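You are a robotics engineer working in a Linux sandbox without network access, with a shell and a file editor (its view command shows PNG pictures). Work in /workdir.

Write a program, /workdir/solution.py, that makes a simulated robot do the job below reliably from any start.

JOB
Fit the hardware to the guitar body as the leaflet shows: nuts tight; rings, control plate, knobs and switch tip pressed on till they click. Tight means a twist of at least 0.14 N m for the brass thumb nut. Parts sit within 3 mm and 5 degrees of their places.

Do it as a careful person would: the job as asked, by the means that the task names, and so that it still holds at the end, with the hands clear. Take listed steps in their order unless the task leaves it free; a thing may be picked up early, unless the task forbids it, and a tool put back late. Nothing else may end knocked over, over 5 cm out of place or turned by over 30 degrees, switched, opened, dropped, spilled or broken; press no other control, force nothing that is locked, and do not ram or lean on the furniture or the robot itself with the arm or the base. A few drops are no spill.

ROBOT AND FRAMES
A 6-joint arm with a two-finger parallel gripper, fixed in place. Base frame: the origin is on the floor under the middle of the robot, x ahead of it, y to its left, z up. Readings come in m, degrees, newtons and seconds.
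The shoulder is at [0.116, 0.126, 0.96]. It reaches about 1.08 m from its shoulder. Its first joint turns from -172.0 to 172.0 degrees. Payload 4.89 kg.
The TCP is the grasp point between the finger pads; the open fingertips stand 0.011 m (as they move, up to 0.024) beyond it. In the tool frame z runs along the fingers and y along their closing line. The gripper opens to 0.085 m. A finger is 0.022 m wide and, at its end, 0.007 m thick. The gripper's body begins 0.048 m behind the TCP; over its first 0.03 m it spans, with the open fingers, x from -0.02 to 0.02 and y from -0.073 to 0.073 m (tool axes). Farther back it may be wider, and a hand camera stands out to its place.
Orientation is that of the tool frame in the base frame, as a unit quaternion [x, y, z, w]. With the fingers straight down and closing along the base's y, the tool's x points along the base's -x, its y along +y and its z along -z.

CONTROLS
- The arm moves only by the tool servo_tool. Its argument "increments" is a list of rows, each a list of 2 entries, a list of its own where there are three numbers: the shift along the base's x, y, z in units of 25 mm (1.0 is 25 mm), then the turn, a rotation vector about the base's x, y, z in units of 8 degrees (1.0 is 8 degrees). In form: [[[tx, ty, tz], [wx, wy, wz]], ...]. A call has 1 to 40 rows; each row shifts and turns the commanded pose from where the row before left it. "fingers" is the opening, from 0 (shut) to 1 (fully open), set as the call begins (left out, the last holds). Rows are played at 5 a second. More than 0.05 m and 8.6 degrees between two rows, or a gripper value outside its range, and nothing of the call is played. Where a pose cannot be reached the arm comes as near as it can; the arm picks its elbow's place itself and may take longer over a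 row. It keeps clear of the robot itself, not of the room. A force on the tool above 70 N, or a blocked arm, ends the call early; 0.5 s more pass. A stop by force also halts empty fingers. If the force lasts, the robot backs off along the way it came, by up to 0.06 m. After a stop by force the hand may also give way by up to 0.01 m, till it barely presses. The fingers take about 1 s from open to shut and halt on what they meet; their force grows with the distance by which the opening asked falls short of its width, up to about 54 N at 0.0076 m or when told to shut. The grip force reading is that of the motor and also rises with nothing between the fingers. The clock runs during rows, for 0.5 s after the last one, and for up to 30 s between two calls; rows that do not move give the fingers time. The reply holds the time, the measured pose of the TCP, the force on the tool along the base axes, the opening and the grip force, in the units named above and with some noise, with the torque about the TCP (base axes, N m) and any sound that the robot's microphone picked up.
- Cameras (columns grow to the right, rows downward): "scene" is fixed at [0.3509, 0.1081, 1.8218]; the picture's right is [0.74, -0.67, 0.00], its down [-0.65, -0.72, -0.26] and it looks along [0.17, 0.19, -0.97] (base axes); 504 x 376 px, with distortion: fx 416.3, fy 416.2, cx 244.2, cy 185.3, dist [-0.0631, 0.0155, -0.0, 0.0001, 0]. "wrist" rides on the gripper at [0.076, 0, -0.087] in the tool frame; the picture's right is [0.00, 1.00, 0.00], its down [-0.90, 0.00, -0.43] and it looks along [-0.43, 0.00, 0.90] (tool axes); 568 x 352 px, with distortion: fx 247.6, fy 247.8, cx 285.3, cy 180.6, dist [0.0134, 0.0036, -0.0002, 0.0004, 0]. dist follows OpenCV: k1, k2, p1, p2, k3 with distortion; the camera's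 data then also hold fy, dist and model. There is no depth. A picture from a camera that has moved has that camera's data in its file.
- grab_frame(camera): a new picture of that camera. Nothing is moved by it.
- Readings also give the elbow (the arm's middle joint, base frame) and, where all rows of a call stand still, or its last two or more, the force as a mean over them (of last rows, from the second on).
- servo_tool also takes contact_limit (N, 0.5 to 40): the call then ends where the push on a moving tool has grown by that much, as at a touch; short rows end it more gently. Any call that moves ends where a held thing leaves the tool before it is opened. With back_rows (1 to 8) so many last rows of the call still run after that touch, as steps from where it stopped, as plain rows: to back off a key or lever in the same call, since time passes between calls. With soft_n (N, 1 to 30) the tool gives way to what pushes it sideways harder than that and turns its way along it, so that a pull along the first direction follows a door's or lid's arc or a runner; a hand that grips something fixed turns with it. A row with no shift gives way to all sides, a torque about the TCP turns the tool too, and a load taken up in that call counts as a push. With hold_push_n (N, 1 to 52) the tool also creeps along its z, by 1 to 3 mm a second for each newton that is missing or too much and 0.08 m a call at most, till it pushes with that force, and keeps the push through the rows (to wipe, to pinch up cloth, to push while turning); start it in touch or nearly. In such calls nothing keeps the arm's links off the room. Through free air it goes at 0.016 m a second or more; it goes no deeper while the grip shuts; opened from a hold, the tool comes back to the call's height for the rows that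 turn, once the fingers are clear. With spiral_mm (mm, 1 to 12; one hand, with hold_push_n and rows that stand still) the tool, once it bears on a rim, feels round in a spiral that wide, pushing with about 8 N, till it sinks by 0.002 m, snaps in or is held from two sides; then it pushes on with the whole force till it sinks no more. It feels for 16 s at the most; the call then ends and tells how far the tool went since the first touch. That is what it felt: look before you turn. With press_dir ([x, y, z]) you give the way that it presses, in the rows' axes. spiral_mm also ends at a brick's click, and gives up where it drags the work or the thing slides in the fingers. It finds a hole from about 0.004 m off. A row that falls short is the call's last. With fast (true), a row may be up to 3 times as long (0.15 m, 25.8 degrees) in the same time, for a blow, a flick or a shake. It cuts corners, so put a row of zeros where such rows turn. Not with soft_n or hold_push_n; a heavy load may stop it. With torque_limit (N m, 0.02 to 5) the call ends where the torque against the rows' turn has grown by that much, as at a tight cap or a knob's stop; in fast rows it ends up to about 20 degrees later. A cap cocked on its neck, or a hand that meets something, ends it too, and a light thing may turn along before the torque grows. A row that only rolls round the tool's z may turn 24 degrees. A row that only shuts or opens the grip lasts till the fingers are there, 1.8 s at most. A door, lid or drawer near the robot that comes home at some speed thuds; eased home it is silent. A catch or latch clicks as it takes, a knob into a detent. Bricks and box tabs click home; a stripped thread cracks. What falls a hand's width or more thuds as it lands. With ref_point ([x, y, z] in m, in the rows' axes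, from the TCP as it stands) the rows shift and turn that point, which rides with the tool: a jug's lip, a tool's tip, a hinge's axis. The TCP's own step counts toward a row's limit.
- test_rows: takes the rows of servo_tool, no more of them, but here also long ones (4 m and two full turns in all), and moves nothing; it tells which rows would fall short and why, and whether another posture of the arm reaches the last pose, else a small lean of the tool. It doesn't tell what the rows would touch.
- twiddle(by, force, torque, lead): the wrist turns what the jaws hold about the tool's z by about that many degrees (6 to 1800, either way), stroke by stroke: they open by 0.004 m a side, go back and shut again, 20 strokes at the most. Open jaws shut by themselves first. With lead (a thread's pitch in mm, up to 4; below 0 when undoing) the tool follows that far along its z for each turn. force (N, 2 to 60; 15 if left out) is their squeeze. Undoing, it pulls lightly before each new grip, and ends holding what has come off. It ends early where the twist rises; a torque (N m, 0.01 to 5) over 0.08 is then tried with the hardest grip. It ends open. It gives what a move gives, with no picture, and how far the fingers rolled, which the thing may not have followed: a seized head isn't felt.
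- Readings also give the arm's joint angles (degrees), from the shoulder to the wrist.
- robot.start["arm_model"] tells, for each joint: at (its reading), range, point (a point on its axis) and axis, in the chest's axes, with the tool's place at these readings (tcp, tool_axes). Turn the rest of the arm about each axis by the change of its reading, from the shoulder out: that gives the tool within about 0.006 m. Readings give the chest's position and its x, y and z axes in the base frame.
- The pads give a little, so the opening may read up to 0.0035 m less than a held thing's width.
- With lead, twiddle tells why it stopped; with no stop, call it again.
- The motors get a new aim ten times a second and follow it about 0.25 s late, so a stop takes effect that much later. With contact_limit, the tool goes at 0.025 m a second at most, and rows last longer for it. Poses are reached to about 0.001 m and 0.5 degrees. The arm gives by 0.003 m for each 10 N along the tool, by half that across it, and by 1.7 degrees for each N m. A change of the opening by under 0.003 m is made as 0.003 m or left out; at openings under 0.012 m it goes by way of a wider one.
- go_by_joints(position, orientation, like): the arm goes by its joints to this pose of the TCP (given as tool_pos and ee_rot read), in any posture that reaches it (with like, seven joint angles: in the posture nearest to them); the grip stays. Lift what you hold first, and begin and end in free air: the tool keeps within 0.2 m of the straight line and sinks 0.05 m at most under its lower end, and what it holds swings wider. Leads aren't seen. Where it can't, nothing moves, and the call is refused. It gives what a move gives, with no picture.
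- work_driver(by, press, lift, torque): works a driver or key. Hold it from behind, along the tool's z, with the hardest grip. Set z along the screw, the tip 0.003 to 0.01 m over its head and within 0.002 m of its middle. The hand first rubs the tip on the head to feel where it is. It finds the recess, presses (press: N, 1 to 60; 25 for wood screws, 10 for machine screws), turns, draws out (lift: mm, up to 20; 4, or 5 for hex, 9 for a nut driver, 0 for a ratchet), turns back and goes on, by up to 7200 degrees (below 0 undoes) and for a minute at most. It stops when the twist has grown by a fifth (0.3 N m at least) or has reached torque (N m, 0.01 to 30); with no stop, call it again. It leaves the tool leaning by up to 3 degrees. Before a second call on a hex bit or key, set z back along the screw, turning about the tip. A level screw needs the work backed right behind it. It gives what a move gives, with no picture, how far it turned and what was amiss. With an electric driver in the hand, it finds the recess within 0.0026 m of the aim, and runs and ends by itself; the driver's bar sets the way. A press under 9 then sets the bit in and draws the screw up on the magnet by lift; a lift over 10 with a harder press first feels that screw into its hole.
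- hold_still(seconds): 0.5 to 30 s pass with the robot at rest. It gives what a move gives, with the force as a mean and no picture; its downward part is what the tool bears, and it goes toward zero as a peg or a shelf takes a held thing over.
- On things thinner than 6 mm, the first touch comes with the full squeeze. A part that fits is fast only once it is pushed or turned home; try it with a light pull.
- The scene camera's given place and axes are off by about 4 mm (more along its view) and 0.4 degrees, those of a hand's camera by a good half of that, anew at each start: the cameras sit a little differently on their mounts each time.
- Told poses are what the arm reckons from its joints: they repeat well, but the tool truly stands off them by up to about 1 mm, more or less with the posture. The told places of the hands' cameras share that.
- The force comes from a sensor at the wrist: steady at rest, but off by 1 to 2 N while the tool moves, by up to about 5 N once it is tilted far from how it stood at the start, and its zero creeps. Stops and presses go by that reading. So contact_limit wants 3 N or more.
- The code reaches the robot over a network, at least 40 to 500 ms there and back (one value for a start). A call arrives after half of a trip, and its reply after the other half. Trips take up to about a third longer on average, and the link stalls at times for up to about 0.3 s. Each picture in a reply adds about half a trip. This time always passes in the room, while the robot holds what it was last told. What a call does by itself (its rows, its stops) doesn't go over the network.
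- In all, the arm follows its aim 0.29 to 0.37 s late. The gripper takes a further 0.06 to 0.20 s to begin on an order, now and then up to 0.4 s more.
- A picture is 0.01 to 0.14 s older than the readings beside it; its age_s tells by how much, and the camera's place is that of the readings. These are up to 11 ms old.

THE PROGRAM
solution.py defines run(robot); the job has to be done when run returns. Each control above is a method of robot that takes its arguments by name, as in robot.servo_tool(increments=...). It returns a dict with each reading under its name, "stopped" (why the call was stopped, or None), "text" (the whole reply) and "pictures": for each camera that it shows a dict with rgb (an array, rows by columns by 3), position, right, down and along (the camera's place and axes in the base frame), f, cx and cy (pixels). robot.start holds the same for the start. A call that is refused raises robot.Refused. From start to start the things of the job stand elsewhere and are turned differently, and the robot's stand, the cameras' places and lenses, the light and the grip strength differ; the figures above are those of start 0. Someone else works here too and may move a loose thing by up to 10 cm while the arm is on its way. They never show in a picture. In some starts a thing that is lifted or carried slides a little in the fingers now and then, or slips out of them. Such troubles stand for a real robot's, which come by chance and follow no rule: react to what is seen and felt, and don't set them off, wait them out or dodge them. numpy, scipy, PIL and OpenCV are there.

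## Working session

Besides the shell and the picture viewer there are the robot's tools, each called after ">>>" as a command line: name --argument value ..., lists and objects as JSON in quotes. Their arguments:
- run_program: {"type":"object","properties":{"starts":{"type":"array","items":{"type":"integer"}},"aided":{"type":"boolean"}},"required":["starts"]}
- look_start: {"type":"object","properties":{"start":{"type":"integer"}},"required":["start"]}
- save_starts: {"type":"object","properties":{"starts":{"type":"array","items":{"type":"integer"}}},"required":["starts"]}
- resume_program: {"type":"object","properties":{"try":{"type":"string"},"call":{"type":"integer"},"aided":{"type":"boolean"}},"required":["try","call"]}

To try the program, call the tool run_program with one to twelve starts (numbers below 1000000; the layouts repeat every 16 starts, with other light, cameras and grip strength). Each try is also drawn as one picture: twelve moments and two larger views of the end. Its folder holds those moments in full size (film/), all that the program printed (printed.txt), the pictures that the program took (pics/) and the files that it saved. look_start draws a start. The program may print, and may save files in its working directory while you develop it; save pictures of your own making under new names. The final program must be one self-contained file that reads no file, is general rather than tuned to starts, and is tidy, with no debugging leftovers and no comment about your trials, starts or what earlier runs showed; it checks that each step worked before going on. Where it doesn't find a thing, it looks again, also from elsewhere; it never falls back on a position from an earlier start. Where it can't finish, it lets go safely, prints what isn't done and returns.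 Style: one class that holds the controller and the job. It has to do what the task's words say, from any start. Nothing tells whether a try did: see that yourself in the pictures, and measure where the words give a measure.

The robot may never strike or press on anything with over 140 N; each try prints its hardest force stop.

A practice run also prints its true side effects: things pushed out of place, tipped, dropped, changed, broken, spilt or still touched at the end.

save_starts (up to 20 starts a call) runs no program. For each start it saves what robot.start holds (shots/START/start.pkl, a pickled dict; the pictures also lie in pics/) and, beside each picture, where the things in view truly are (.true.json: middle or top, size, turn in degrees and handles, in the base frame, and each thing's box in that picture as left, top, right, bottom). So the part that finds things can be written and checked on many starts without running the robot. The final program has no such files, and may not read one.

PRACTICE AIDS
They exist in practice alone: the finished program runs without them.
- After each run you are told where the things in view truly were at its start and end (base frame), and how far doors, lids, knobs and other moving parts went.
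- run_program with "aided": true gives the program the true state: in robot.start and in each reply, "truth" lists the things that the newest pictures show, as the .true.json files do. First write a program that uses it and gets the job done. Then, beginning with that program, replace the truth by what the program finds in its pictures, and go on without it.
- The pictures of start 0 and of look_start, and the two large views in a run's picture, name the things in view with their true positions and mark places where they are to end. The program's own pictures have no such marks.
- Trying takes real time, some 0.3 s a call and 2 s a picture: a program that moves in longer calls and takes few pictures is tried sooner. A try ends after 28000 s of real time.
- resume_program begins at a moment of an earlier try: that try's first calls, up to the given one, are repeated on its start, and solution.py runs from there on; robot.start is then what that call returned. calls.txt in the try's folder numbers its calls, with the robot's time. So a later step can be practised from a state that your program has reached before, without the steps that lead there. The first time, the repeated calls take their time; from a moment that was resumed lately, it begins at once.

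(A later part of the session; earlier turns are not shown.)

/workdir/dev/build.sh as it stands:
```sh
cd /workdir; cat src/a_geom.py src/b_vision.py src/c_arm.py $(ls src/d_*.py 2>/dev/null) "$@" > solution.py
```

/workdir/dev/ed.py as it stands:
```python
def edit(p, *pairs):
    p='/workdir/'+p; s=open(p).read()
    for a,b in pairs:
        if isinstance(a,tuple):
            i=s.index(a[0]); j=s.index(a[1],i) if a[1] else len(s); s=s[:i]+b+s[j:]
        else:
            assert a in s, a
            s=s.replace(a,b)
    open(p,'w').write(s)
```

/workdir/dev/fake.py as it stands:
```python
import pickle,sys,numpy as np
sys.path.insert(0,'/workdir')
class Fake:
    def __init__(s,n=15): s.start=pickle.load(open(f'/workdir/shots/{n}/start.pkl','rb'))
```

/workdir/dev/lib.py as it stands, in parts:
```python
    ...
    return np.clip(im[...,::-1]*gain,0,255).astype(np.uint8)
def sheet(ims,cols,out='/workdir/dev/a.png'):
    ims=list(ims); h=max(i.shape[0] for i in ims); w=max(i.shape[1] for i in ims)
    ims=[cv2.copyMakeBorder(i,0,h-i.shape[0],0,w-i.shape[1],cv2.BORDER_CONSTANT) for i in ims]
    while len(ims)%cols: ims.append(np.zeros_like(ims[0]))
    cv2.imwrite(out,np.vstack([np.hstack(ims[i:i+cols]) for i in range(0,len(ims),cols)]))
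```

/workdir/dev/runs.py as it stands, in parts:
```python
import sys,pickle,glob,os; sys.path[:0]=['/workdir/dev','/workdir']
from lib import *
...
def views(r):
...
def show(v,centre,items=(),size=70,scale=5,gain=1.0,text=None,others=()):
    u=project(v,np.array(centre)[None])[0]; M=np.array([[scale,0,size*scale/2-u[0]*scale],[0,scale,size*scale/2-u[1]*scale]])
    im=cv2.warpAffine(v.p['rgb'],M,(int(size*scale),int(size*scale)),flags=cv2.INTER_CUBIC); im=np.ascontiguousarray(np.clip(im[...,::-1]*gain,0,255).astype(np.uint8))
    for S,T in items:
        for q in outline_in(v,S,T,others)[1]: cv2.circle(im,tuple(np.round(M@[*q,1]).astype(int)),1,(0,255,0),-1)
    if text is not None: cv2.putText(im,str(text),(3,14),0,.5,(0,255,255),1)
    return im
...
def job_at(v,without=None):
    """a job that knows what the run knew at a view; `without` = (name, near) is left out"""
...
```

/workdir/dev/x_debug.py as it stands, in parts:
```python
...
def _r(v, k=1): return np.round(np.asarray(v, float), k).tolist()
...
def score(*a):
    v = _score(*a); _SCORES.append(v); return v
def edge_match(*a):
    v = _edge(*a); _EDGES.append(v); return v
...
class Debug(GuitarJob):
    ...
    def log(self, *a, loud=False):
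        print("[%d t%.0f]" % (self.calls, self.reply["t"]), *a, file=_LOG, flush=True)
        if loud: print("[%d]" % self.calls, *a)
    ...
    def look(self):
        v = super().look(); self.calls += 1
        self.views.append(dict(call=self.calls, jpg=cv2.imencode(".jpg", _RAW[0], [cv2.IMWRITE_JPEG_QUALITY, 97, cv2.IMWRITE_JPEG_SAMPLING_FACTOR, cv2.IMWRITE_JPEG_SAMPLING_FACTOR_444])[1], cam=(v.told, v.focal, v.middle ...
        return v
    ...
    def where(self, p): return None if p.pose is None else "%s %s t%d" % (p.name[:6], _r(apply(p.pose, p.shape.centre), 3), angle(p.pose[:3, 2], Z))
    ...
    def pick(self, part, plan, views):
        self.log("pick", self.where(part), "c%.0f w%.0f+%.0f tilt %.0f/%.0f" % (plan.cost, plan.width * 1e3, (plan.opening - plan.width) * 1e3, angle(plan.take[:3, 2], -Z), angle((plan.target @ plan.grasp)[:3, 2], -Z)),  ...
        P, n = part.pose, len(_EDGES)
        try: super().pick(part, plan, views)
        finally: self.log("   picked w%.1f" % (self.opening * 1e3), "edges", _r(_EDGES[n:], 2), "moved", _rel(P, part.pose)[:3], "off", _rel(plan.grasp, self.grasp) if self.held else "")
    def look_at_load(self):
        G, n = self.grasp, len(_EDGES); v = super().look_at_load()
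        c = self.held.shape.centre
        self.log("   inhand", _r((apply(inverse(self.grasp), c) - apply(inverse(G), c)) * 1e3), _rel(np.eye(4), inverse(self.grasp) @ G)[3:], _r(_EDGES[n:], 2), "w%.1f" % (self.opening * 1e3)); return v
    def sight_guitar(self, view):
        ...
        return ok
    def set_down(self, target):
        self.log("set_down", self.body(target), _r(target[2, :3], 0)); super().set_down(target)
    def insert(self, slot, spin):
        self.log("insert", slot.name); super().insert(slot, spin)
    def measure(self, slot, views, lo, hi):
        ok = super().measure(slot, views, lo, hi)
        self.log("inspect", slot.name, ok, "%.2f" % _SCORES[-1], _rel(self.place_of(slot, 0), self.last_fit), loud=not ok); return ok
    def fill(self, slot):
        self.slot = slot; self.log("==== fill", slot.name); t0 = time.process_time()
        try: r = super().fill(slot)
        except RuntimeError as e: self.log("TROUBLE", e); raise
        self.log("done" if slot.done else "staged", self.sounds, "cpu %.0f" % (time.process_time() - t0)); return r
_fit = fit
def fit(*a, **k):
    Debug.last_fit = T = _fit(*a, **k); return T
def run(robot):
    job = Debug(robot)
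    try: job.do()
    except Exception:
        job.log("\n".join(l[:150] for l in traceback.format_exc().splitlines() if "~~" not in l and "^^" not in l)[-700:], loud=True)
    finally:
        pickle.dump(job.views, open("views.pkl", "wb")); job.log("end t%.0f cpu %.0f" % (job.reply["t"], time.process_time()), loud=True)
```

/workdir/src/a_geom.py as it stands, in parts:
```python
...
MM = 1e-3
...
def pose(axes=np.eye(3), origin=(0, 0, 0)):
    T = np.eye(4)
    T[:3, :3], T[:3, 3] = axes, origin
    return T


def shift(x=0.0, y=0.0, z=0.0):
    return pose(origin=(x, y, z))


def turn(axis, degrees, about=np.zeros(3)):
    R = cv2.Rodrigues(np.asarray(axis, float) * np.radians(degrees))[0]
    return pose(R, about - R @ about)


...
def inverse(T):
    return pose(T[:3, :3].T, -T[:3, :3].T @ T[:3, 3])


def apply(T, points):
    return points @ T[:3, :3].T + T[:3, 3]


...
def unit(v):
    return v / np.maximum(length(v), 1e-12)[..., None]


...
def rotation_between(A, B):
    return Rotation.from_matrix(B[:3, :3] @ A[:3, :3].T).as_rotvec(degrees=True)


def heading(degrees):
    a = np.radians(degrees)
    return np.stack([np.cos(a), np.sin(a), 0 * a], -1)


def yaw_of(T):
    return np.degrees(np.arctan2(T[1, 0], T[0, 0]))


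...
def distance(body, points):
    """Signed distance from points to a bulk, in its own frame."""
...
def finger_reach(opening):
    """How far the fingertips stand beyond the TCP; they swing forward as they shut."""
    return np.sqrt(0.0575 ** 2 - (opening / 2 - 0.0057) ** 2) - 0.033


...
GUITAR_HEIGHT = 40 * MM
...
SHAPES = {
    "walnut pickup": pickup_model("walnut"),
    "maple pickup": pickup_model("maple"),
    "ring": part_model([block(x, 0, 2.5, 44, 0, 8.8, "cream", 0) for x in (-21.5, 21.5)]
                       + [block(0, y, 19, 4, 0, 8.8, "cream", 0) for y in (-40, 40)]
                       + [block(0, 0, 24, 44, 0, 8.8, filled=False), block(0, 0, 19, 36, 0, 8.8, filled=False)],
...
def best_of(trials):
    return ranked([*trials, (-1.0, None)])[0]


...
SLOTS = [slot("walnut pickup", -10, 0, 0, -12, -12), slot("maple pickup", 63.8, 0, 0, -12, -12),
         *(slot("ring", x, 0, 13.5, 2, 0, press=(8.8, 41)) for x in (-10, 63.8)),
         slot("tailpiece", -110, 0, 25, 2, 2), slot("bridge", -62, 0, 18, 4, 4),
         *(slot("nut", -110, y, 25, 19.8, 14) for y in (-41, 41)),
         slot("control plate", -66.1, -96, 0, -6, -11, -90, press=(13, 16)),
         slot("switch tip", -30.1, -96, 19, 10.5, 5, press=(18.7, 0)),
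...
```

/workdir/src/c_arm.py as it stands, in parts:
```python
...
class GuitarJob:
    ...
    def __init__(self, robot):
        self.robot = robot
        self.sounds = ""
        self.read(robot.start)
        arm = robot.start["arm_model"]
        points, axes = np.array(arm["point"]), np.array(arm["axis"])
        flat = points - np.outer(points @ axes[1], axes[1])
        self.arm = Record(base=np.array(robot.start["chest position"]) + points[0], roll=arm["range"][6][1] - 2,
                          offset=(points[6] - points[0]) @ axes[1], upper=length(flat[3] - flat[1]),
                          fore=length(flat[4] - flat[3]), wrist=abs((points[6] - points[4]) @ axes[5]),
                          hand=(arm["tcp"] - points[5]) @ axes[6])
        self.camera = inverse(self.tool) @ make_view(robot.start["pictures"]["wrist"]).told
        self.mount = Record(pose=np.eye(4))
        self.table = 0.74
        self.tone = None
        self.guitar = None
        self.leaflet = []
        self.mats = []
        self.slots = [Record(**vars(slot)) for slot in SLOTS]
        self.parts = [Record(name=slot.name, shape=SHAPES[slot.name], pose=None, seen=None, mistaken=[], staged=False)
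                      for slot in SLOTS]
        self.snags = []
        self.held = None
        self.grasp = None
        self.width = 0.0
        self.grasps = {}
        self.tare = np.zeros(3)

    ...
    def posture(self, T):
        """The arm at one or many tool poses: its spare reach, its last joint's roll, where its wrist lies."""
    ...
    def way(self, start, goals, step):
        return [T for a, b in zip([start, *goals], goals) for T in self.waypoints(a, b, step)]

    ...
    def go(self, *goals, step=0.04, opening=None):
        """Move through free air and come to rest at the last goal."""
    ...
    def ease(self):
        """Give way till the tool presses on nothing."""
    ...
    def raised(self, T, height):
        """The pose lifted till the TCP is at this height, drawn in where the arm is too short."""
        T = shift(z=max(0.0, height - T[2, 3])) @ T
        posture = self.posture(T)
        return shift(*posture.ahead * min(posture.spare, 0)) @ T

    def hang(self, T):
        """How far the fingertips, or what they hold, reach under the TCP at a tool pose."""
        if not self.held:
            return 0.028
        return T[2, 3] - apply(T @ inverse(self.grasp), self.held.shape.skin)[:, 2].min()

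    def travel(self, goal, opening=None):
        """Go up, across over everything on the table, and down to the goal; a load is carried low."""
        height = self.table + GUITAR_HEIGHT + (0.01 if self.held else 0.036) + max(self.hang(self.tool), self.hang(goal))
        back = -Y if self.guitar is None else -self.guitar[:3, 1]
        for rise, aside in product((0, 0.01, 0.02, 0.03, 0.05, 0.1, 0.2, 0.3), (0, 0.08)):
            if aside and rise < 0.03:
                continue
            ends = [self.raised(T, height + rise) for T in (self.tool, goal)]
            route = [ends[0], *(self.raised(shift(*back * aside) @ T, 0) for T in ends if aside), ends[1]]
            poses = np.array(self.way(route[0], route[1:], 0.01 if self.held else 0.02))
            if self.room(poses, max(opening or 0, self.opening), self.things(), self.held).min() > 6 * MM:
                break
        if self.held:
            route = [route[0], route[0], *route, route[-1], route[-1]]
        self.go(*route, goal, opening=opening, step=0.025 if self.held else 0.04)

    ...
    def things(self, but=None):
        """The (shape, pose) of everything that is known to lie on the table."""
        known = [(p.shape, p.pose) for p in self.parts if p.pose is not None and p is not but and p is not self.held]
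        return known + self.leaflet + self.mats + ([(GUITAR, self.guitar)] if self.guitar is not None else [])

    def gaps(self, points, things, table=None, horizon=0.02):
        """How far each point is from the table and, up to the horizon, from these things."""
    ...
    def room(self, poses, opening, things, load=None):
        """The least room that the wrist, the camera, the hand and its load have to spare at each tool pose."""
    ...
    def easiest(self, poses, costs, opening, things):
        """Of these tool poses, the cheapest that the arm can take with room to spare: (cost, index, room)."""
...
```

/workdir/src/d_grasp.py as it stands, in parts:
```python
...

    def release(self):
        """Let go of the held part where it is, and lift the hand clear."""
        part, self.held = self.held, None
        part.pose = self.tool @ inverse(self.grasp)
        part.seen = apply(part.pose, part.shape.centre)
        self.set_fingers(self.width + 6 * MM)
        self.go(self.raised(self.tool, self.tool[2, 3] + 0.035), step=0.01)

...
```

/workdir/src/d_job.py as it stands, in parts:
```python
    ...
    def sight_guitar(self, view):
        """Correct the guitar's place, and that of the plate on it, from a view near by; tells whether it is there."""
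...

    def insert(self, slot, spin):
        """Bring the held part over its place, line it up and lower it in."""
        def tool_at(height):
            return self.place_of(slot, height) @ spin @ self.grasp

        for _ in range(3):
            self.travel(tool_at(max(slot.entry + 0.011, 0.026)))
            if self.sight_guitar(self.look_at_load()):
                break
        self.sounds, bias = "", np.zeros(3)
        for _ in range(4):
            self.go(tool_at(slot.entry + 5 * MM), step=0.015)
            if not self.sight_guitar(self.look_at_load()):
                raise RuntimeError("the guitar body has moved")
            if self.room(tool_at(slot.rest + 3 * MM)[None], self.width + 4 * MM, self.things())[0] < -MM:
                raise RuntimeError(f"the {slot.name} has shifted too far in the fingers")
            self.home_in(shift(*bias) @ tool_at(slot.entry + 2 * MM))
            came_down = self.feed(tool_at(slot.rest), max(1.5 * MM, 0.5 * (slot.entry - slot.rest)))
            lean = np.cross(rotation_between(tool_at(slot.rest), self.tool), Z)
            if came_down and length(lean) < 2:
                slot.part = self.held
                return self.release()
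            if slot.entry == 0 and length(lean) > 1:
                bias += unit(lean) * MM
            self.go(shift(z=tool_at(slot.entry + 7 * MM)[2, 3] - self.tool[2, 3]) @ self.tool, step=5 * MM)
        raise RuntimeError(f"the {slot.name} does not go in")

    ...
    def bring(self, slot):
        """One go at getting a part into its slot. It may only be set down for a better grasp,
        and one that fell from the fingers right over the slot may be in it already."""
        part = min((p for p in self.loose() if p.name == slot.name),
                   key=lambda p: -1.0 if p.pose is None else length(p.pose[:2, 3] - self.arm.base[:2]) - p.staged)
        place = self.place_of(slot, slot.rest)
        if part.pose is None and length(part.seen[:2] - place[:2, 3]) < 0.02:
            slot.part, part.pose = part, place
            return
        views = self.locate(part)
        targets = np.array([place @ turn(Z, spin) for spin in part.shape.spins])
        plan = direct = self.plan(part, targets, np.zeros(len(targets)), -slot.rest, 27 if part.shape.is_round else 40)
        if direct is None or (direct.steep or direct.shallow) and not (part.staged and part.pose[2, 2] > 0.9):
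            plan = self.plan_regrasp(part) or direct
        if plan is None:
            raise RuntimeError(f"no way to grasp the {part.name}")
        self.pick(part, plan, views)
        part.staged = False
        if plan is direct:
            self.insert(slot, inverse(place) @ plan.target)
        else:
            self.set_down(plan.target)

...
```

```bash
cd /workdir; awk -F'[][ ]' '($2>=295 && $2<=345) || ($2>=445 && $2<=505)' runs/026_start6/log.txt | cut -c1-240
```

```text
[296 t691]    inhand [-0.1, 0.4, -0.0] [0.0, -0.0, -0.1] [0.16, 0.17, 0.17, 0.16, 0.18, 0.17, 0.16, 0.21] w14.5
[296 t691]    guitar [0.1, -0.3, -0.0, 0.0, 0.0, -0.1] [0.59]
[303 t705]    lower [0.3, -0.1, 20.4, -0.5, -0.1] -> [-0.8, 0.2, 6.2, -0.2, -0.4] touch F [0.1, -0.3, 0.3]
[304 t722]    reply None {'the tool went since the first touch': [-0.0012, 0.0, -0.0018]} tcp [-63.0, 9.2, 26.2] w13.9 F [1.9, 0.0, 7.0]
[304 t722]    push {'hold_push_n': 12, 'spiral_mm': 2, 'press_dir': [0, 0, -1]} [-1.2, -1.2, 2.3, -0.2, -0.5] F [0.1, -0.3, 7.9]
[314 t739]    guitar [0.4, -0.4, 0.0, 0.0, 0.0, -0.1] [0.65]
[314 t739] inspect bridge False 0.03 [-0.7, 0.2, 3.7, 0.3, 0.2, 0.2]
[318 t752]    guitar [0.0, 0.4, -0.0, 0.0, -0.0, 0.1] [0.66]
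[318 t752] inspect bridge False 0.04 [0.3, -0.2, 3.2, -0.2, -0.0, -0.1]
[318 t752] TROUBLE the bridge is not in its place
[320 t755] ==== fill bridge
[324 t764]    close bridge 0.73 [0.601, 0.418, 0.786] t89 2
[330 t788]    close bridge 0.33 [0.601, 0.418, 0.786] t90 3
[330 t788] pick bridge [0.601, 0.418, 0.786] t90 c49 w14+6 tilt 15/75 tip [-3.1, 0.8, 7.0] 
[334 t808]    lower [-82.8, -60.9, 57.7] -> [-82.5, -60.7, 31.5] free F [0.2, -0.9, 4.1]
[343 t822]    picked w13.9 edges [0.77, 0.58] moved [0.0, 0.1, -0.1] off [-1.2, 0.0, -2.8, 0.0, 0.2, 0.0]
[343 t822] set_down [-165.9, -135.4, 3.8] [0.0, -1.0, 0.0]
[345 t830]    inhand [-0.0, -0.2, -0.0] [0.0, -0.0, 0.0] [0.51, 0.54, 0.44, 0.42, 0.42, 0.44, 0.35, 0.35] w13.9
[449 t1228]    lower [-0.1, -0.1, 27.0, 0.3, -0.0] -> [-0.1, -0.2, 19.7, 0.3, 0.1] touch F [0.1, -0.1, 0.7]
[455 t1239]    guitar [0.3, -0.6, -0.0, -0.0, -0.0, 0.1] [0.66]
[455 t1239] inspect nut True 0.57 [-0.1, 0.0, 19.7, 0.9, -0.7, -0.0]
[459 t1247]    lower [-110.1, 41.0, 60.8] -> [-109.9, 41.7, 47.4] free F [0.1, 0.0, -0.4]
[460 t1314]    reply None {'fingers rolled': 1130.0, 'strokes': 7} tcp [-110.5, 40.8, 45.3] w28.4 F [0.3, -0.7, 0.6]
[461 t1378]    reply None {'fingers rolled': 900.0, 'strokes': 6} tcp [-110.9, 41.0, 43.5] w28.4 F [-0.1, -0.3, 0.5]
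[462 t1404]    reply the twist at the wrist rose to the torque asked for {'fingers rolled': 140.0, 'strokes': 3} tcp [-110.4, 40.5, 43.6] w28.4 F [-0.2, -0.4, 0.6]
[468 t1416]    guitar [-0.1, -0.0, 0.0, -0.0, 0.0, -0.1] [0.64]
[468 t1416] inspect nut True 0.58 [-0.3, 0.1, 13.6, 1.5, -0.6, -0.0]
[468 t1416] done  cpu 2
[468 t1416] ==== fill control plate
[472 t1425]    close control plate 0.15 [0.507, 0.51, 0.763] t149 2
[472 t1425] HUNT control plate 0
[476 t1452]    cand control plate ['0.58 [0.522, 0.492, 0.75] t128', '0.26 [0.518, 0.494, 0.756] t23']
[482 t1473]    close control plate 0.32 [0.521, 0.492, 0.75] t128 3
[488 t1512]    close control plate 0.34 [0.522, 0.491, 0.75] t128 3
[488 t1512] TROUBLE no way to grasp the control plate
[490 t1537] ==== fill control plate
[496 t1550]    close control plate 0.51 [0.522, 0.492, 0.75] t128 3
[496 t1550] TROUBLE no way to grasp the control plate
[498 t1565] ==== fill control plate
[504 t1581]    close control plate 0.49 [0.522, 0.492, 0.75] t128 3
[504 t1581] TROUBLE no way to grasp the control plate
```

```bash
cd /workdir; awk -F'[][ ]' '($2>=255 && $2<=297) || ($2>=345 && $2<=400)' runs/026_start6/log.txt | cut -c1-210; cat > dev/trace.py <<'E'
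"""contact sheet of a run's views around a base point: trace.py RUN x y z call..."""
import sys; sys.path.insert(0,'/workdir/dev')
from runs import *
V=views(sys.argv[1]); ims=[]
for c in map(int,sys.argv[2:]):
    c=min(V.calls,key=lambda k:abs(k-c)); im=np.ascontiguousarray(V[c].p['rgb'][...,::-1]); cv2.putText(im,str(c),(4,18),0,.6,(0,255,255),2); ims.append(im)
while len(ims)%2: ims.append(ims[0]*0)
cv2.imwrite('dev/a.png',np.vstack([np.hstack(ims[k:k+2]) for k in range(0,len(ims),2)]))
E
bash dev/build.sh; python3 dev/trace.py 026_start6 294 296 324 345 470 482
```

```text
[256 t576]    lower [-400.2, 17.2, 16.5] -> [-400.1, 16.9, -10.9] free F [0.2, -0.2, -0.2]
[265 t590]    home_in 9 [-0.5, -0.4, 0.7] F [0.4, 0.9, 1.6]
[267 t594]    picked w13.9 edges [0.68, 0.56] moved [-0.0, -0.2, 0.0] off [0.8, 0.0, -0.7, 0.0, -0.2, 0.0]
[267 t594] set_down [-367.7, -11.1, 12.8] [0.0, -1.0, 0.0]
[269 t601]    inhand [-0.3, -0.4, -0.6] [0.0, 0.2, 0.0] [0.62, 0.65, 0.48, 0.42, 0.42, 0.51, 0.38, 0.37] w13.9
[271 t606]    lower [-307.6, -10.4, 17.6, -4.6, -125.3] -> [-306.0, -11.1, 11.7, -3.6, -125.7] touch F [0.1, -0.2, 1.6]
[273 t609] staged  cpu 14
[273 t609] ==== fill bridge
[279 t628]    close bridge 0.32 [0.411, 0.636, 0.792] t89 3
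[285 t660]    close bridge 0.33 [0.411, 0.635, 0.792] t89 3
[285 t660] pick bridge [0.411, 0.635, 0.792] t89 c54 w14+12 tilt 60/30 tip [0.0, 1.6, 2.7] 
[289 t679]    lower [-369.7, -33.1, 53.1] -> [-369.3, -33.6, 24.7] free F [-0.4, -0.2, 0.0]
[292 t684]    picked w13.9 edges [0.63, 0.5] moved [0.3, -0.0, -0.9] off [-0.2, 0.0, -0.1, 0.0, 0.0, 0.0]
[292 t684] insert bridge
[294 t690]    inhand [-0.2, -0.2, -0.1] [0.0, 0.0, -0.0] [0.16, 0.16, 0.16, 0.16, 0.15, 0.16, 0.14, 0.2] w14.5
[294 t690]    guitar [-0.4, 0.5, -0.0, 0.0, -0.0, 0.0] [0.6]
[296 t691]    inhand [-0.1, 0.4, -0.0] [0.0, -0.0, -0.1] [0.16, 0.17, 0.17, 0.16, 0.18, 0.17, 0.16, 0.21] w14.5
[296 t691]    guitar [0.1, -0.3, -0.0, 0.0, 0.0, -0.1] [0.59]
[345 t830]    inhand [-0.0, -0.2, -0.0] [0.0, -0.0, 0.0] [0.51, 0.54, 0.44, 0.42, 0.42, 0.44, 0.35, 0.35] w13.9
[347 t834]    lower [-104.8, -135.6, 9.3, -19.2, -117.5] -> [-104.1, -134.7, 3.2, -19.2, -117.5] touch F [-0.6, 0.1, 1.1]
[349 t837] staged  cpu 20
[349 t837] ==== fill bridge
[355 t856]    close bridge 0.35 [0.481, 0.411, 0.783] t89 3
[361 t882]    close bridge 0.37 [0.48, 0.411, 0.783] t89 3
[361 t882] pick bridge [0.48, 0.411, 0.783] t89 c54 w14+12 tilt 60/30 tip [0.0, 1.6, 2.7] 
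[365 t904]    lower [-173.7, -155.7, 44.0] -> [-173.6, -155.5, 16.1] free F [-0.1, 0.0, 0.1]
[368 t909]    picked w13.9 edges [0.53, 0.44] moved [0.3, -0.0, -1.3] off [0.2, 0.0, 0.5, 0.0, -0.4, 0.0]
[368 t909] insert bridge
[370 t914]    inhand [-0.8, -0.2, -0.7] [-0.1, -0.1, 0.2] [0.59, 0.47, 0.46, 0.45, 0.5, 0.56, 0.4, 0.49] w13.9
[370 t914]    guitar [-0.7, 0.3, -0.0, 0.0, 0.0, 0.1] [0.67]
[372 t916]    inhand [-0.2, -0.0, -0.4] [-0.0, -0.1, 0.1] [0.64, 0.67, 0.58, 0.43, 0.63, 0.56, 0.42, 0.5] w13.9
[372 t916]    guitar [0.0, 0.1, -0.0, 0.0, 0.0, -0.1] [0.65]
[375 t923]    lower [-0.0, 0.2, 19.8, -0.3, 0.0] -> [-0.2, 0.3, 3.4, -0.1, 0.1] free F [-0.4, 0.1, 3.1]
[385 t940]    guitar [0.5, -0.8, 0.0, 0.0, 0.0, -0.1] [0.64]
[385 t940] inspect bridge True 0.57 [-0.2, 0.5, 4.3, 0.2, -1.1, 0.3]
[385 t940] done  cpu 26
[385 t940] ==== fill nut
[389 t949]    cand control plate ['0.13 [0.433, 0.612, 0.762] t124', '0.13 [0.436, 0.638, 0.763] t146']
[389 t949]    cand switch tip ['0.37 [0.596, 0.635, 0.754] t89', '0.18 [0.592, 0.631, 0.757] t0']
[389 t949]    close nut 0.64 [0.558, 0.617, 0.755] t0 2
[389 t949] pick nut [0.558, 0.617, 0.755] t0 c6 w19+12 tilt 0/0 tip [0.0, 0.0, 3.5] 
[395 t973]    lower [-245.6, 64.8, 26.6] -> [-245.4, 64.9, -2.0] free F [0.1, 0.2, -0.3]
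[398 t978]    picked w20.0 edges [0.67, 0.67] moved [-0.1, -0.1, 0.0] off [-0.0, 0.0, -0.2, 0.0, 0.0, 0.0]
[398 t978] insert nut
[400 t982]    inhand [-0.8, -0.3, -0.1] [-0.0, 0.2, 0.0] [0.62, 0.61, 0.2, 0.24, 0.58, 0.61, 0.37, 0.39] w20.0
[400 t982]    guitar [-0.8, 0.7, -0.0, -0.0, 0.0, 0.2] [0.63]
```

View /workdir/dev/a.png

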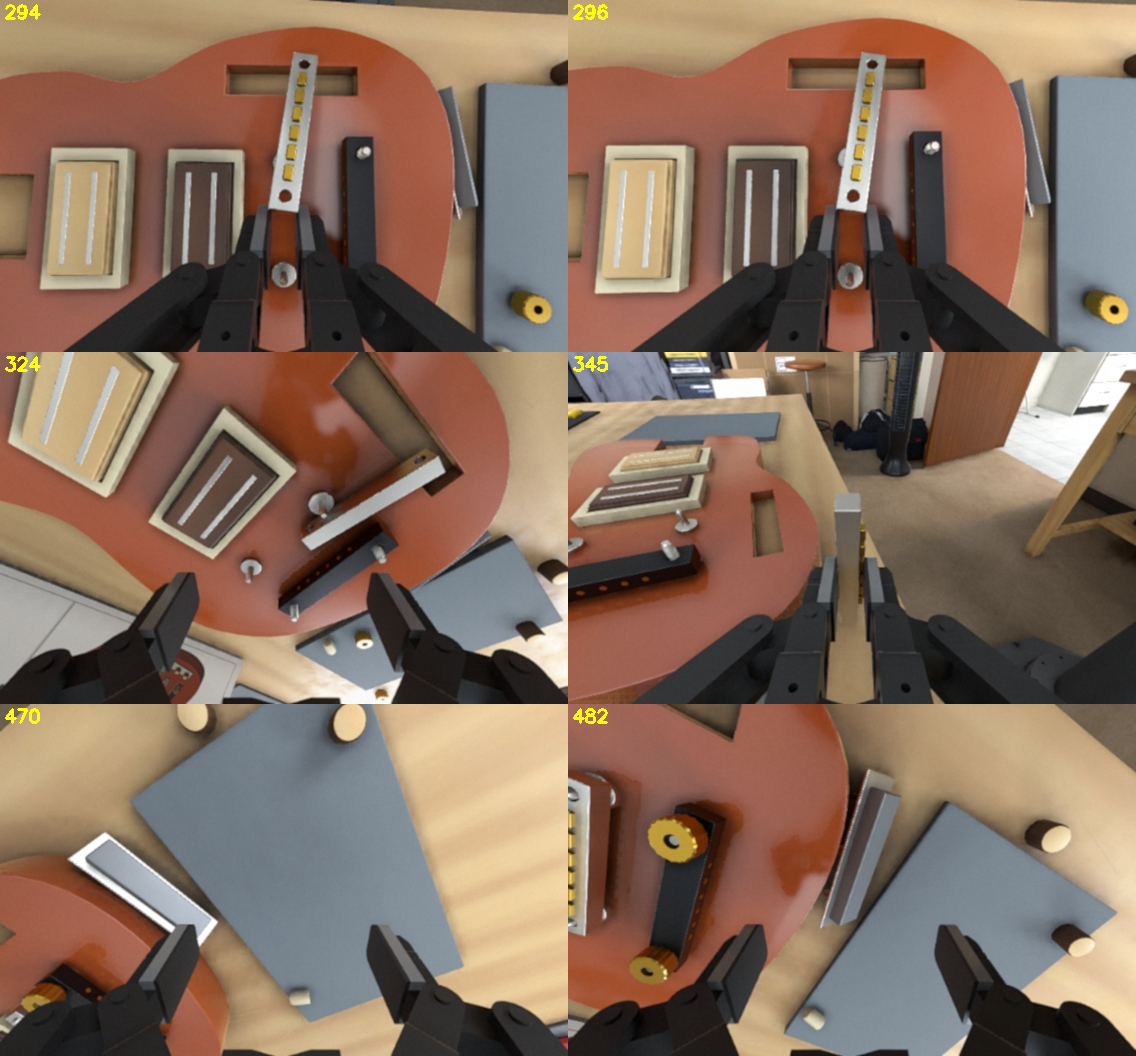

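```bash
cd /workdir; python3 dev/trace.py 026_start6 254 269 283 287; sed -n '286,294p' runs/026_start6/calls.txt;  awk -F'[][ ]' '($2>=236 && $2<=256)' runs/026_start6/log.txt | cut -c1-210
```

```text
286 675.7 s servo_tool
287 675.9 s grab_frame
288 677.2 s servo_tool
289 679.4 s servo_tool
290 680.7 s servo_tool
291 682.9 s servo_tool
292 684.5 s servo_tool
293 689.7 s servo_tool
294 689.8 s grab_frame
[239 t528]    lower [0.1, 0.2, 27.1, 0.5, -0.3] -> [-0.0, 0.3, 1.6, 0.3, 0.2] touch F [-0.2, -0.2, 1.0]
[245 t540]    guitar [0.3, -0.2, -0.0, 0.0, -0.0, -0.1] [0.72]
[245 t540] inspect tailpiece True 0.67 [0.3, -0.2, 1.1, -0.0, -2.0, 0.5]
[245 t540] done  cpu 6
[245 t540] ==== fill bridge
[251 t555]    close bridge 0.55 [0.414, 0.687, 0.746] t90 3
[251 t555] pick bridge [0.414, 0.687, 0.746] t90 c47 w14+6 tilt 15/75 tip [-3.1, 0.8, 7.0] 
[256 t576]    lower [-400.2, 17.2, 16.5] -> [-400.1, 16.9, -10.9] free F [0.2, -0.2, -0.2]
```

View /workdir/dev/a.png

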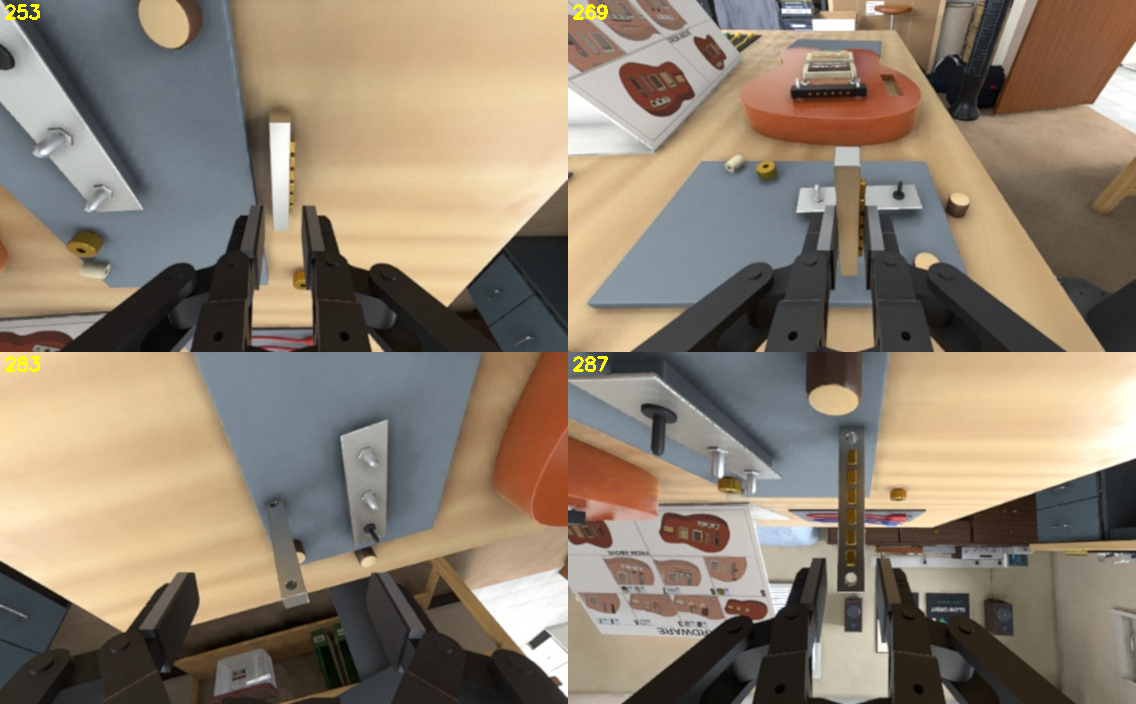

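```bash
cd /workdir
awk -F'[][ ]' '($2>=195 && $2<=222) || ($2>=350 && $2<=372) || ($2>=540 && $2<=554)' runs/026_start15/log.txt | cut -c1-200; echo; grep -H "inhand" runs/01[789]*/log.txt runs/02[36]*/log.txt | python3 -c "
import sys,re
import numpy as np
best=[]
for l in sys.stdin:
    v=[eval(x) for x in re.findall(r' (\[[^\]]*\])',l.split('inhand')[1])]
    best.append(max(v[2]))
    if np.linalg.norm(v[0])>2.5 or max(v[2])<.45 or abs(v[1][1])>4: print(l.split('/')[1],l.split(':')[1].rstrip()[:150])
print(len(best))"
```

```text
[199 t417]    picked w18.0 edges [0.61, 0.68] moved [-0.2, 0.2, -0.0] off [-0.1, 0.0, 1.8, 0.0, 0.2, 0.0]
[199 t417] insert tailpiece
[201 t421]    inhand [0.2, 0.8, 0.2] [0.0, -0.1, 0.1] [0.7, 0.74, 0.63, 0.62, 0.47, 0.4, 0.3, 0.25] w18.0
[201 t421]    guitar [0.1, -0.7, -0.0, 0.0, -0.0, 0.1] [0.75]
[203 t422]    inhand [-0.1, -0.0, 0.1] [-0.0, -0.1, 0.0] [0.7, 0.7, 0.61, 0.47, 0.44, 0.38, 0.38, 0.21] w18.0
[203 t422]    guitar [-0.1, 0.2, -0.0, 0.0, -0.0, -0.1] [0.71]
[212 t436]    home_in 9 [-0.1, -0.0, 0.2] F [-0.0, 0.7, -0.4]
[214 t440]    lower [-0.1, -0.1, 27.1, 0.1, 0.0] -> [-0.0, -0.1, 24.1, 0.1, 0.0] touch F [0.5, -0.8, -0.5]
[215 t446]    reply stopped in row 5: it sank and bears again, or is held from two sides; the commanded pose is now the measured o {'the tool went since the first touch': [-0.002, 0.0019, -0.0003]} tc
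[215 t446]    push {'hold_push_n': 12, 'spiral_mm': 2, 'press_dir': [0, 0, -1]} [-2.6, -0.3, 1.8, -1.0, 0.3] F [0.0, -2.4, 6.1]
[222 t457]    guitar [-1.9, -0.1, 0.0, -0.0, 0.0, -0.2] [0.74]
[222 t457] inspect tailpiece True 0.61 [-0.3, -0.2, 1.5, 0.1, -2.8, 0.2]
[222 t457] done  cpu 10
[222 t457] ==== fill bridge
[350 t891]    lower [-308.2, 127.2, 18.3] -> [-308.3, 127.3, -9.2] free F [-0.5, 0.1, -0.3]
[353 t896]    picked w18.4 edges [0.61, 0.58] moved [-0.3, -0.1, -0.0] off [-0.4, 0.0, -0.2, 0.0, -0.1, 0.0]
[353 t896] insert nut
[355 t900]    inhand [0.6, 0.7, 0.1] [0.0, 0.2, -0.0] [0.58, 0.59, 0.57, 0.2, 0.52, 0.66, 0.25, 0.4] w18.4
[355 t900]    guitar [-0.4, 0.2, -0.0, 0.0, -0.0, 0.0] [0.61]
[357 t902]    inhand [0.0, 0.0, 0.0] [0.0, 0.3, -0.0] [0.6, 0.6, 0.59, 0.2, 0.53, 0.66, 0.32, 0.43] w18.4
[357 t902]    guitar [-0.0, 0.0, -0.0, 0.0, -0.0, 0.0] [0.64]
[361 t908]    lower [-0.2, 0.3, 27.0, 0.3, 0.0] -> [-0.2, -0.4, 24.3, 0.3, 0.0] touch F [-0.3, 0.2, -0.1]
[362 t926]    reply None {'the tool went since the first touch': [-0.003, 0.0014, -0.0004]} tcp [-112.0, 39.9, 48.1] w18.4 F [-1.3, -0.2, 7.1]
[362 t926]    push {'hold_push_n': 12, 'spiral_mm': 2, 'press_dir': [0, 0, -1]} [-2.6, -1.7, 20.0, 0.1, -0.6] F [-1.9, -0.8, 7.6]
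[372 t942]    guitar [-2.3, -0.5, 0.0, -0.0, 0.0, -0.3] [0.55]
[372 t942] inspect nut True 0.52 [-0.7, -0.9, 19.3, 0.2, -1.5, 0.0]
[544 t1454]    home_in 8 [-0.1, 0.1, 0.5] F [0.3, 0.3, -0.2]
[546 t1458]    lower [-0.3, 0.4, 19.0, 0.1, 0.5] -> [-0.2, -0.0, 15.4, 0.1, 0.5] touch F [-0.4, -0.1, -0.6]
[547 t1464]    reply stopped in row 5: it sank and bears again, or is held from two sides; the commanded pose is now the measured o {'the tool went since the first touch': [-0.0019, 0.0001, 0.0002]} t
[547 t1464]    push {'hold_push_n': 12, 'spiral_mm': 2, 'press_dir': [0, 0, -1]} [-1.1, -1.3, 5.6, 1.1, 0.0] F [-0.3, -1.2, 6.8]
[554 t1476]    guitar [-1.6, -1.3, 0.0, 0.0, 0.0, -0.1] [0.6]
[554 t1476] inspect knob True 0.59 [0.1, -0.5, 5.8, -0.8, -0.3, -0.0]

017_start0 [386 t1027]    inhand [-1.2, -0.1, -0.9] [-0.0, 6.7, -0.0] [0.51, 0.09, 0.1, 0.14, 0.51, 0.63, 0.1, 0.52] w11.2
017_start1 [416 t1152]    inhand [0.3, 0.5, 0.1] [-0.0, -0.2, 0.0] [0.35, 0.36, 0.36, 0.12, 0.37, 0.27, 0.22, 0.26] w12.0
017_start1 [418 t1154]    inhand [0.0, 0.2, 0.0] [-0.0, -0.2, -0.0] [0.4, 0.37, 0.19, 0.15, 0.36, 0.38, 0.24, 0.2] w12.0
018_start11 [550 t1433]    inhand [0.8, 0.3, 1.0] [-0.0, 7.1, 0.0] [0.31, 0.51, 0.14, 0.15, 0.24, 0.61, 0.24, 0.38] w11.2
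018_start9 [440 t1188]    inhand [-2.8, 0.1, 0.8] [0.0, 0.1, 0.0] [0.47, 0.58, 0.58, 0.19, 0.37, 0.38, 0.3, 0.36] w11.6
019_start2 [209 t586]    inhand [-10.1, 0.0, 3.7] [0.0, 0.2, -0.0] [0.12, 0.15, 0.12, 0.27, 0.13, 0.12, 0.26, 0.26] w36.0
019_start4 [426 t1236]    inhand [0.2, 0.2, 0.3] [0.0, 9.4, -0.1] [0.45, 0.33, 0.39, 0.39, 0.3, 0.47, 0.21, 0.28] w29.6
019_start4 [674 t2173]    inhand [-4.3, 0.5, 9.2] [-0.3, 0.0, 0.5] [0.51, 0.36, 0.51, 0.55, 0.43, 0.53, 0.34, 0.42] w29.6
019_start7 [92 t238]    inhand [-1.0, 0.7, 0.0] [-0.2, -7.0, 0.4] [0.42, 0.39, 0.37, 0.16, 0.62, 0.37, 0.35, 0.27] w70.3
019_start7 [457 t1338]    inhand [-0.4, 0.9, -0.0] [-0.0, -0.2, 0.0] [0.41, 0.37, 0.11, 0.11, 0.34, 0.31, 0.31, 0.21] w11.5
019_start8 [450 t1233]    inhand [0.4, 0.6, 0.1] [-0.0, -0.1, 0.0] [0.33, 0.33, 0.33, 0.12, 0.33, 0.25, 0.24, 0.21] w11.5
023_start12 [395 t1120]    inhand [-0.1, 0.5, -0.4] [-0.0, -0.0, -0.0] [0.41, 0.41, 0.13, 0.1, 0.36, 0.23, 0.24, 0.24] w11.3
023_start13 [413 t1150]    inhand [-10.3, 0.5, 3.1] [-0.0, -0.0, 0.0] [0.11, 0.07, 0.1, 0.43, 0.09, 0.09, 0.1, 0.12] w11.8
026_start14 [80 t201]    inhand [0.1, -0.1, 3.2] [-0.0, 0.4, 0.0] [0.27, 0.7, 0.7, 0.32, 0.37, 0.39, 0.29, 0.29] w70.0
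026_start14 [454 t1200]    inhand [-1.1, -0.3, -0.1] [0.0, -0.0, -0.0] [0.43, 0.42, 0.08, 0.09, 0.3, 0.39, 0.27, 0.28] w11.5
026_start14 [559 t1398]    inhand [0.1, -0.3, 9.9] [0.0, 0.0, -0.0] [0.14, 0.18, 0.67, 0.67, 0.14, 0.13, 0.35, 0.15] w17.6
026_start15 [492 t1364]    inhand [0.3, 0.7, 0.1] [0.0, -0.1, 0.0] [0.4, 0.4, 0.38, 0.09, 0.32, 0.23, 0.22, 0.3] w11.2
026_start15 [494 t1366]    inhand [0.0, 0.2, 0.0] [-0.0, -0.1, 0.0] [0.42, 0.44, 0.41, 0.09, 0.36, 0.4, 0.28, 0.24] w11.2
026_start6 [294 t690]    inhand [-0.2, -0.2, -0.1] [0.0, 0.0, -0.0] [0.16, 0.16, 0.16, 0.16, 0.15, 0.16, 0.14, 0.2] w14.5
026_start6 [296 t691]    inhand [-0.1, 0.4, -0.0] [0.0, -0.0, -0.1] [0.16, 0.17, 0.17, 0.16, 0.18, 0.17, 0.16, 0.21] w14.5
444
```

```bash
cd /workdir; python3 - <<'E'
import sys; sys.path.insert(0,'dev')
from ed import edit
edit('src/c_arm.py',
("""        self.parts = [Record(name=slot.name, shape=SHAPES[slot.name], pose=None, seen=None, mistaken=[], staged=False)
                      for slot in SLOTS]""","""        self.parts = [Record(name=slot.name, shape=SHAPES[slot.name], pose=None, seen=None, mistaken=[],
                             staged=False, misses=0) for slot in SLOTS]"""),
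(("    def hang(","        back = -Y if"),'''    def cruising(self, T):
        """The height of the TCP at which the fingertips, or what they hold, pass over the guitar's top."""
        if not self.held:
            return self.table + GUITAR_HEIGHT + 0.064
        hang = T[2, 3] - apply(T @ inverse(self.grasp), self.held.shape.skin)[:, 2].min()
        return self.table + GUITAR_HEIGHT + hang + 0.016

    def travel(self, goal, opening=None):
        """Go up, across over everything on the table, and down to the goal; a load is carried low, with room to sag."""
        height, sag = max(self.cruising(self.tool), self.cruising(goal)), shift(z=-8 * MM * bool(self.held))
'''),
("poses = np.array(self.way(route[0]","poses = sag @ np.array(self.way(route[0]"))
edit('src/d_grasp.py',
(("    def look_at_load(","    def release("),'''    def sight_load(self, view):
        """Correct how the held part sits in the fingers; tells whether it is still about where it was.

        One picture can't tell a shift across the fingers from a slide down them, so a large shift counts as a slide.
        """
        shape, side = self.held.shape, self.tool[:3, 1]
        start, pads = self.tool @ inverse(self.grasp), apply(self.tool, (finger_reach(self.width) - 4 * MM) * Z)
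        down = unit(side * side[2] - Z)
        axes, trials = np.stack([np.cross(side, down), side, down], 1), []
        for slide, swing in ((0, 0), (2.5, 0), (5, 0), (8, 0), (11, 0), (0, -8), (0, 8), (0, -18), (0, 18)):
            guess = shift(*down * slide * MM) @ turn(side, swing, pads) @ start
            freedom = (0.2, 0.7, 2, 0.3, 0.7, 0.3) if slide else (0.8, 0.7, 0.3, 0.3, 3 if swing else 0.7, 0.3)
            T = fit(shape, guess, [view], freedom, (4, 3, 2, 1.5, 1.2), axes=axes)
            across = (apply(T, shape.centre) - apply(guess, shape.centre)) @ axes[:, 0]
            trust = np.exp(-(across / (3.2 * MM)) ** 2) * (0.75 if swing else 0.82 if slide else 1.0)
            trials.append((edge_match(shape, T, [view]) * trust, T))
        T = best_of(trials)[1]
        is_near = edge_match(shape, T, [view]) > 0.29
        if not is_near:
            steps = np.arange(-shape.radius - 0.01, shape.radius + 0.01, 6 * MM)
            guesses = [shift(*axes @ [a, 0, b]) @ turn(side, swing, pads) @ start
                       for a, b, swing in product(steps, steps, (0, -20, 20, -40, 40))]
            trials = [fit(shape, guess, [view], (3, 1, 3, 1, 8, 3), (8, 4, 2), axes=axes) for guess in guesses
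                      if distance(shape, apply(inverse(guess), pads + side[None] * self.width / 2))[0] < 0.012]
            T = max([T, *trials], key=lambda T: score(shape, T, [view], share=0.3))
        self.grasp = inverse(T) @ self.tool
        return is_near

'''),
(("    def set_down(",None),'''    def set_down(self, target):
        """Put the held part down on a free place."""
        self.travel(self.raised(target @ self.grasp, self.cruising(target @ self.grasp)))
        self.sight_load(self.look())
        self.go(self.raised(shift(z=0.012) @ target @ self.grasp, self.tool[2, 3] - 4 * MM), step=0.01)
        if self.lower(shift(z=4 * MM) @ target @ self.grasp, 5 * MM, 5):
            self.lower(shift(z=-4 * MM) @ target @ self.grasp, MM, 3)
        self.ease()
        self.held.staged = True
        self.release()

    def shove(self, part):
        """Push a part that offers no grip out into the open; the plate is rolled back onto its underside."""
        points, centre, others = apply(part.pose, part.shape.skin), part.seen, self.things(but=part)
        low, high = points[:, 2].min(), points[:, 2].max()
        is_toppled = part.name == "control plate" and part.pose[2, 2] < 0.7
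        poses, costs, strokes = [], [], []
        for bearing in np.arange(0, 360, 15) + yaw_of(part.pose @ turn(Z, 90)):
            ahead, side = heading(bearing), heading(bearing + 90)
            outline = points * [1, 1, 0] + (low + 0.012) * Z
            rooms = [self.gaps(outline + far * ahead, others).min() for far in (0.015, 0.036)]
            end = apply(inverse(self.guitar), centre + 0.036 * ahead)
            cost = 2000 * (max(-rooms[0], 0) + max(0.012 - rooms[1], 0) + max(abs(end[1] + 0.01) - 0.14, 0))
            for aside, level in product(np.array([0, -18, 18, -51, 51]) * MM, (0.25, 0.5, 0.72)):
                height = low + level * (high - low)
                lane = points[(abs((points - centre) @ side - aside) < 0.012) & (points[:, 2] > height)]
                if len(lane) < 3:
                    continue
                tip = centre + aside * side + (((lane - centre) @ ahead).min() - 0.011) * ahead
                rolls_it = is_toppled and level > 0.7 and unit(part.pose[:2, 2]) @ ahead[:2] < -0.9
                for lean, spin in product((0, 20), (90, 270)):
                    tilt = turn(np.cross(unit((centre - self.arm.base) * [1, 1, 0]), Z), lean)
                    poses.append(shift(*tip[:2], height) @ tilt @ turn(Z, bearing + spin) @ turn(Y, 180)
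                                 @ shift(z=-finger_reach(0.0)))
                    costs.append(cost + 150 * abs(aside) + 5 * level - 40 * rolls_it)
                    strokes.append(shift(*0.04 * ahead))
        poses, strokes, costs = np.array(poses), np.array(strokes), np.array(costs)
        costs += 100 * ~(self.posture(strokes @ poses).ok & (self.room(strokes @ poses, 0.0, others) > 0))
        _, k, _ = self.easiest(poses, costs, 0.0, self.things())
        if k is None:
            raise RuntimeError(f"no way to get hold of the {part.name}")
        self.snags.append(poses[k])
        self.travel(self.raised(poses[k], high + 0.04), 0.0)
        if self.lower(poses[k], 5 * MM, 5):
            self.lower(strokes[k] @ poses[k], 5 * MM, 5)
            part.pose = shift(*(self.tool - poses[k])[:2, 3]) @ part.pose
        self.go(self.raised(shift(*-0.1 * strokes[k, :3, 3]) @ self.tool, high + 0.04), step=0.01)
'''))
edit('src/d_job.py',
("""    def insert(self, slot, spin):""","""    def take_bearings(self):
        \"\"\"Look at the load and at the guitar under it; tells whether the guitar is where it was.\"\"\"
        view = self.look()
        if not self.sight_load(view):
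            raise RuntimeError(f"the {self.held.name} has shifted in the fingers")
        return self.sight_guitar(view)

    def insert(self, slot, spin):"""),
("self.sight_guitar(self.look_at_load())","self.take_bearings()"),
("""        if plan is None:
            raise RuntimeError(f"no way to grasp the {part.name}")
        self.pick(part, plan, views)
        part.staged = False
""","""        if plan is None or part.misses > 2:
            part.staged, part.misses = False, 0
            return self.shove(part)
        part.misses += 1
        self.pick(part, plan, views)
        part.staged, part.misses = False, 0
"""))
edit('dev/x_debug.py',("""    def look_at_load(self):
        G, n = self.grasp, len(_EDGES); v = super().look_at_load()""","""    def shove(self, part):
        self.log("SHOVE", self.where(part), loud=True); super().shove(part)
    def sight_load(self, view):
        G, n = self.grasp, len(_EDGES); v = super().sight_load(view)"""),
("""_r(_EDGES[n:], 2), "w%.1f" % (self.opening * 1e3)); return v""","""_r(_EDGES[n:n + 9], 2), "w%.1f" % (self.opening * 1e3), "" if v else "FAR %.2f" % max(_EDGES[n:])); return v"""))
E
bash dev/build.sh; cat dev/fake.py; cat > dev/t9.py <<'E'
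import sys,time; sys.path.insert(0,'/workdir/dev')
from runs import *
ims=[]
for r,c in (('026_start6',294),('026_start6',296),('019_start2',209),('023_start13',413)):
    V=views(r); v=V[c]; job=job_at(v); n,T=v.e['held']; job.tool=v.e['tool']; job.held=Record(name=n,shape=SHAPES[n]); job.grasp=inverse(T)@job.tool; job.width=v.e['opening']
    t=time.time(); ok=job.sight_load(v); T2=job.tool@inverse(job.grasp)
    print(r,c,n,ok,np.round((inverse(T)@T2)[:3,3]*1e3,1),np.round(rotation_between(T,T2)),"%.2f"%edge_match(SHAPES[n],T2,[v]),"%.1fs"%(time.time()-t))
    ims.append(show(v,apply(T2,SHAPES[n].centre),[(SHAPES[n],T2)],size=220,scale=1.4))
cv2.imwrite('dev/a.png',np.hstack(ims))
V=views('026_start6'); v=V[496]; job=job_at(v)
for p in job.parts:
    if p.pose is not None: p.seen=apply(p.pose,p.shape.centre)
part=job.parts[8]; G=inverse(job.guitar); print(np.round(apply(G,part.seen)*1e3),np.round((G@part.pose)[:3,:3],2))
job.tool=v.e['tool']
job.travel=lambda T,o=None:None; job.go=lambda *a,**k:None
def lower(T,*a): print('lower',np.round(apply(G,apply(T,finger_reach(0)*Z))*1e3),np.round((G@T)[:3,1:3].T,2)); job.tool=T; return True
job.lower=lower; t=time.time(); job.shove(part); print(time.time()-t)
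E
python3 dev/t9.py
```

```text
import pickle,sys,numpy as np
sys.path.insert(0,'/workdir')
class Fake:
    def __init__(s,n=15): s.start=pickle.load(open(f'/workdir/shots/{n}/start.pkl','rb'))
026_start6 294 bridge False [ 0.5  6.1 15.8] [ 31. -28.  -3.] 0.27 9.6s
026_start6 296 bridge False [ 0.7 44.4  1.2] [ 14. -13.   0.] 0.25 8.9s
019_start2 209 maple pickup False [-0.3  1.1 13.6] [-0. -2. -0.] 0.67 5.0s
023_start13 413 switch tip True [10.9  0.5 -0. ] [-0. -0. -0.] 0.43 0.1s
[-189.  -52.  -30.] [[ 0.62  0.17  0.77]
 [ 0.1  -0.98  0.14]
 [ 0.78 -0.01 -0.62]]
lower [-201.   14.  -27.] [[ 0.09  1.    0.  ]
 [ 0.    0.   -1.  ]]
lower [-204.  -25.  -27.] [[ 0.09  1.    0.  ]
 [ 0.    0.   -1.  ]]
1.1985328197479248
```

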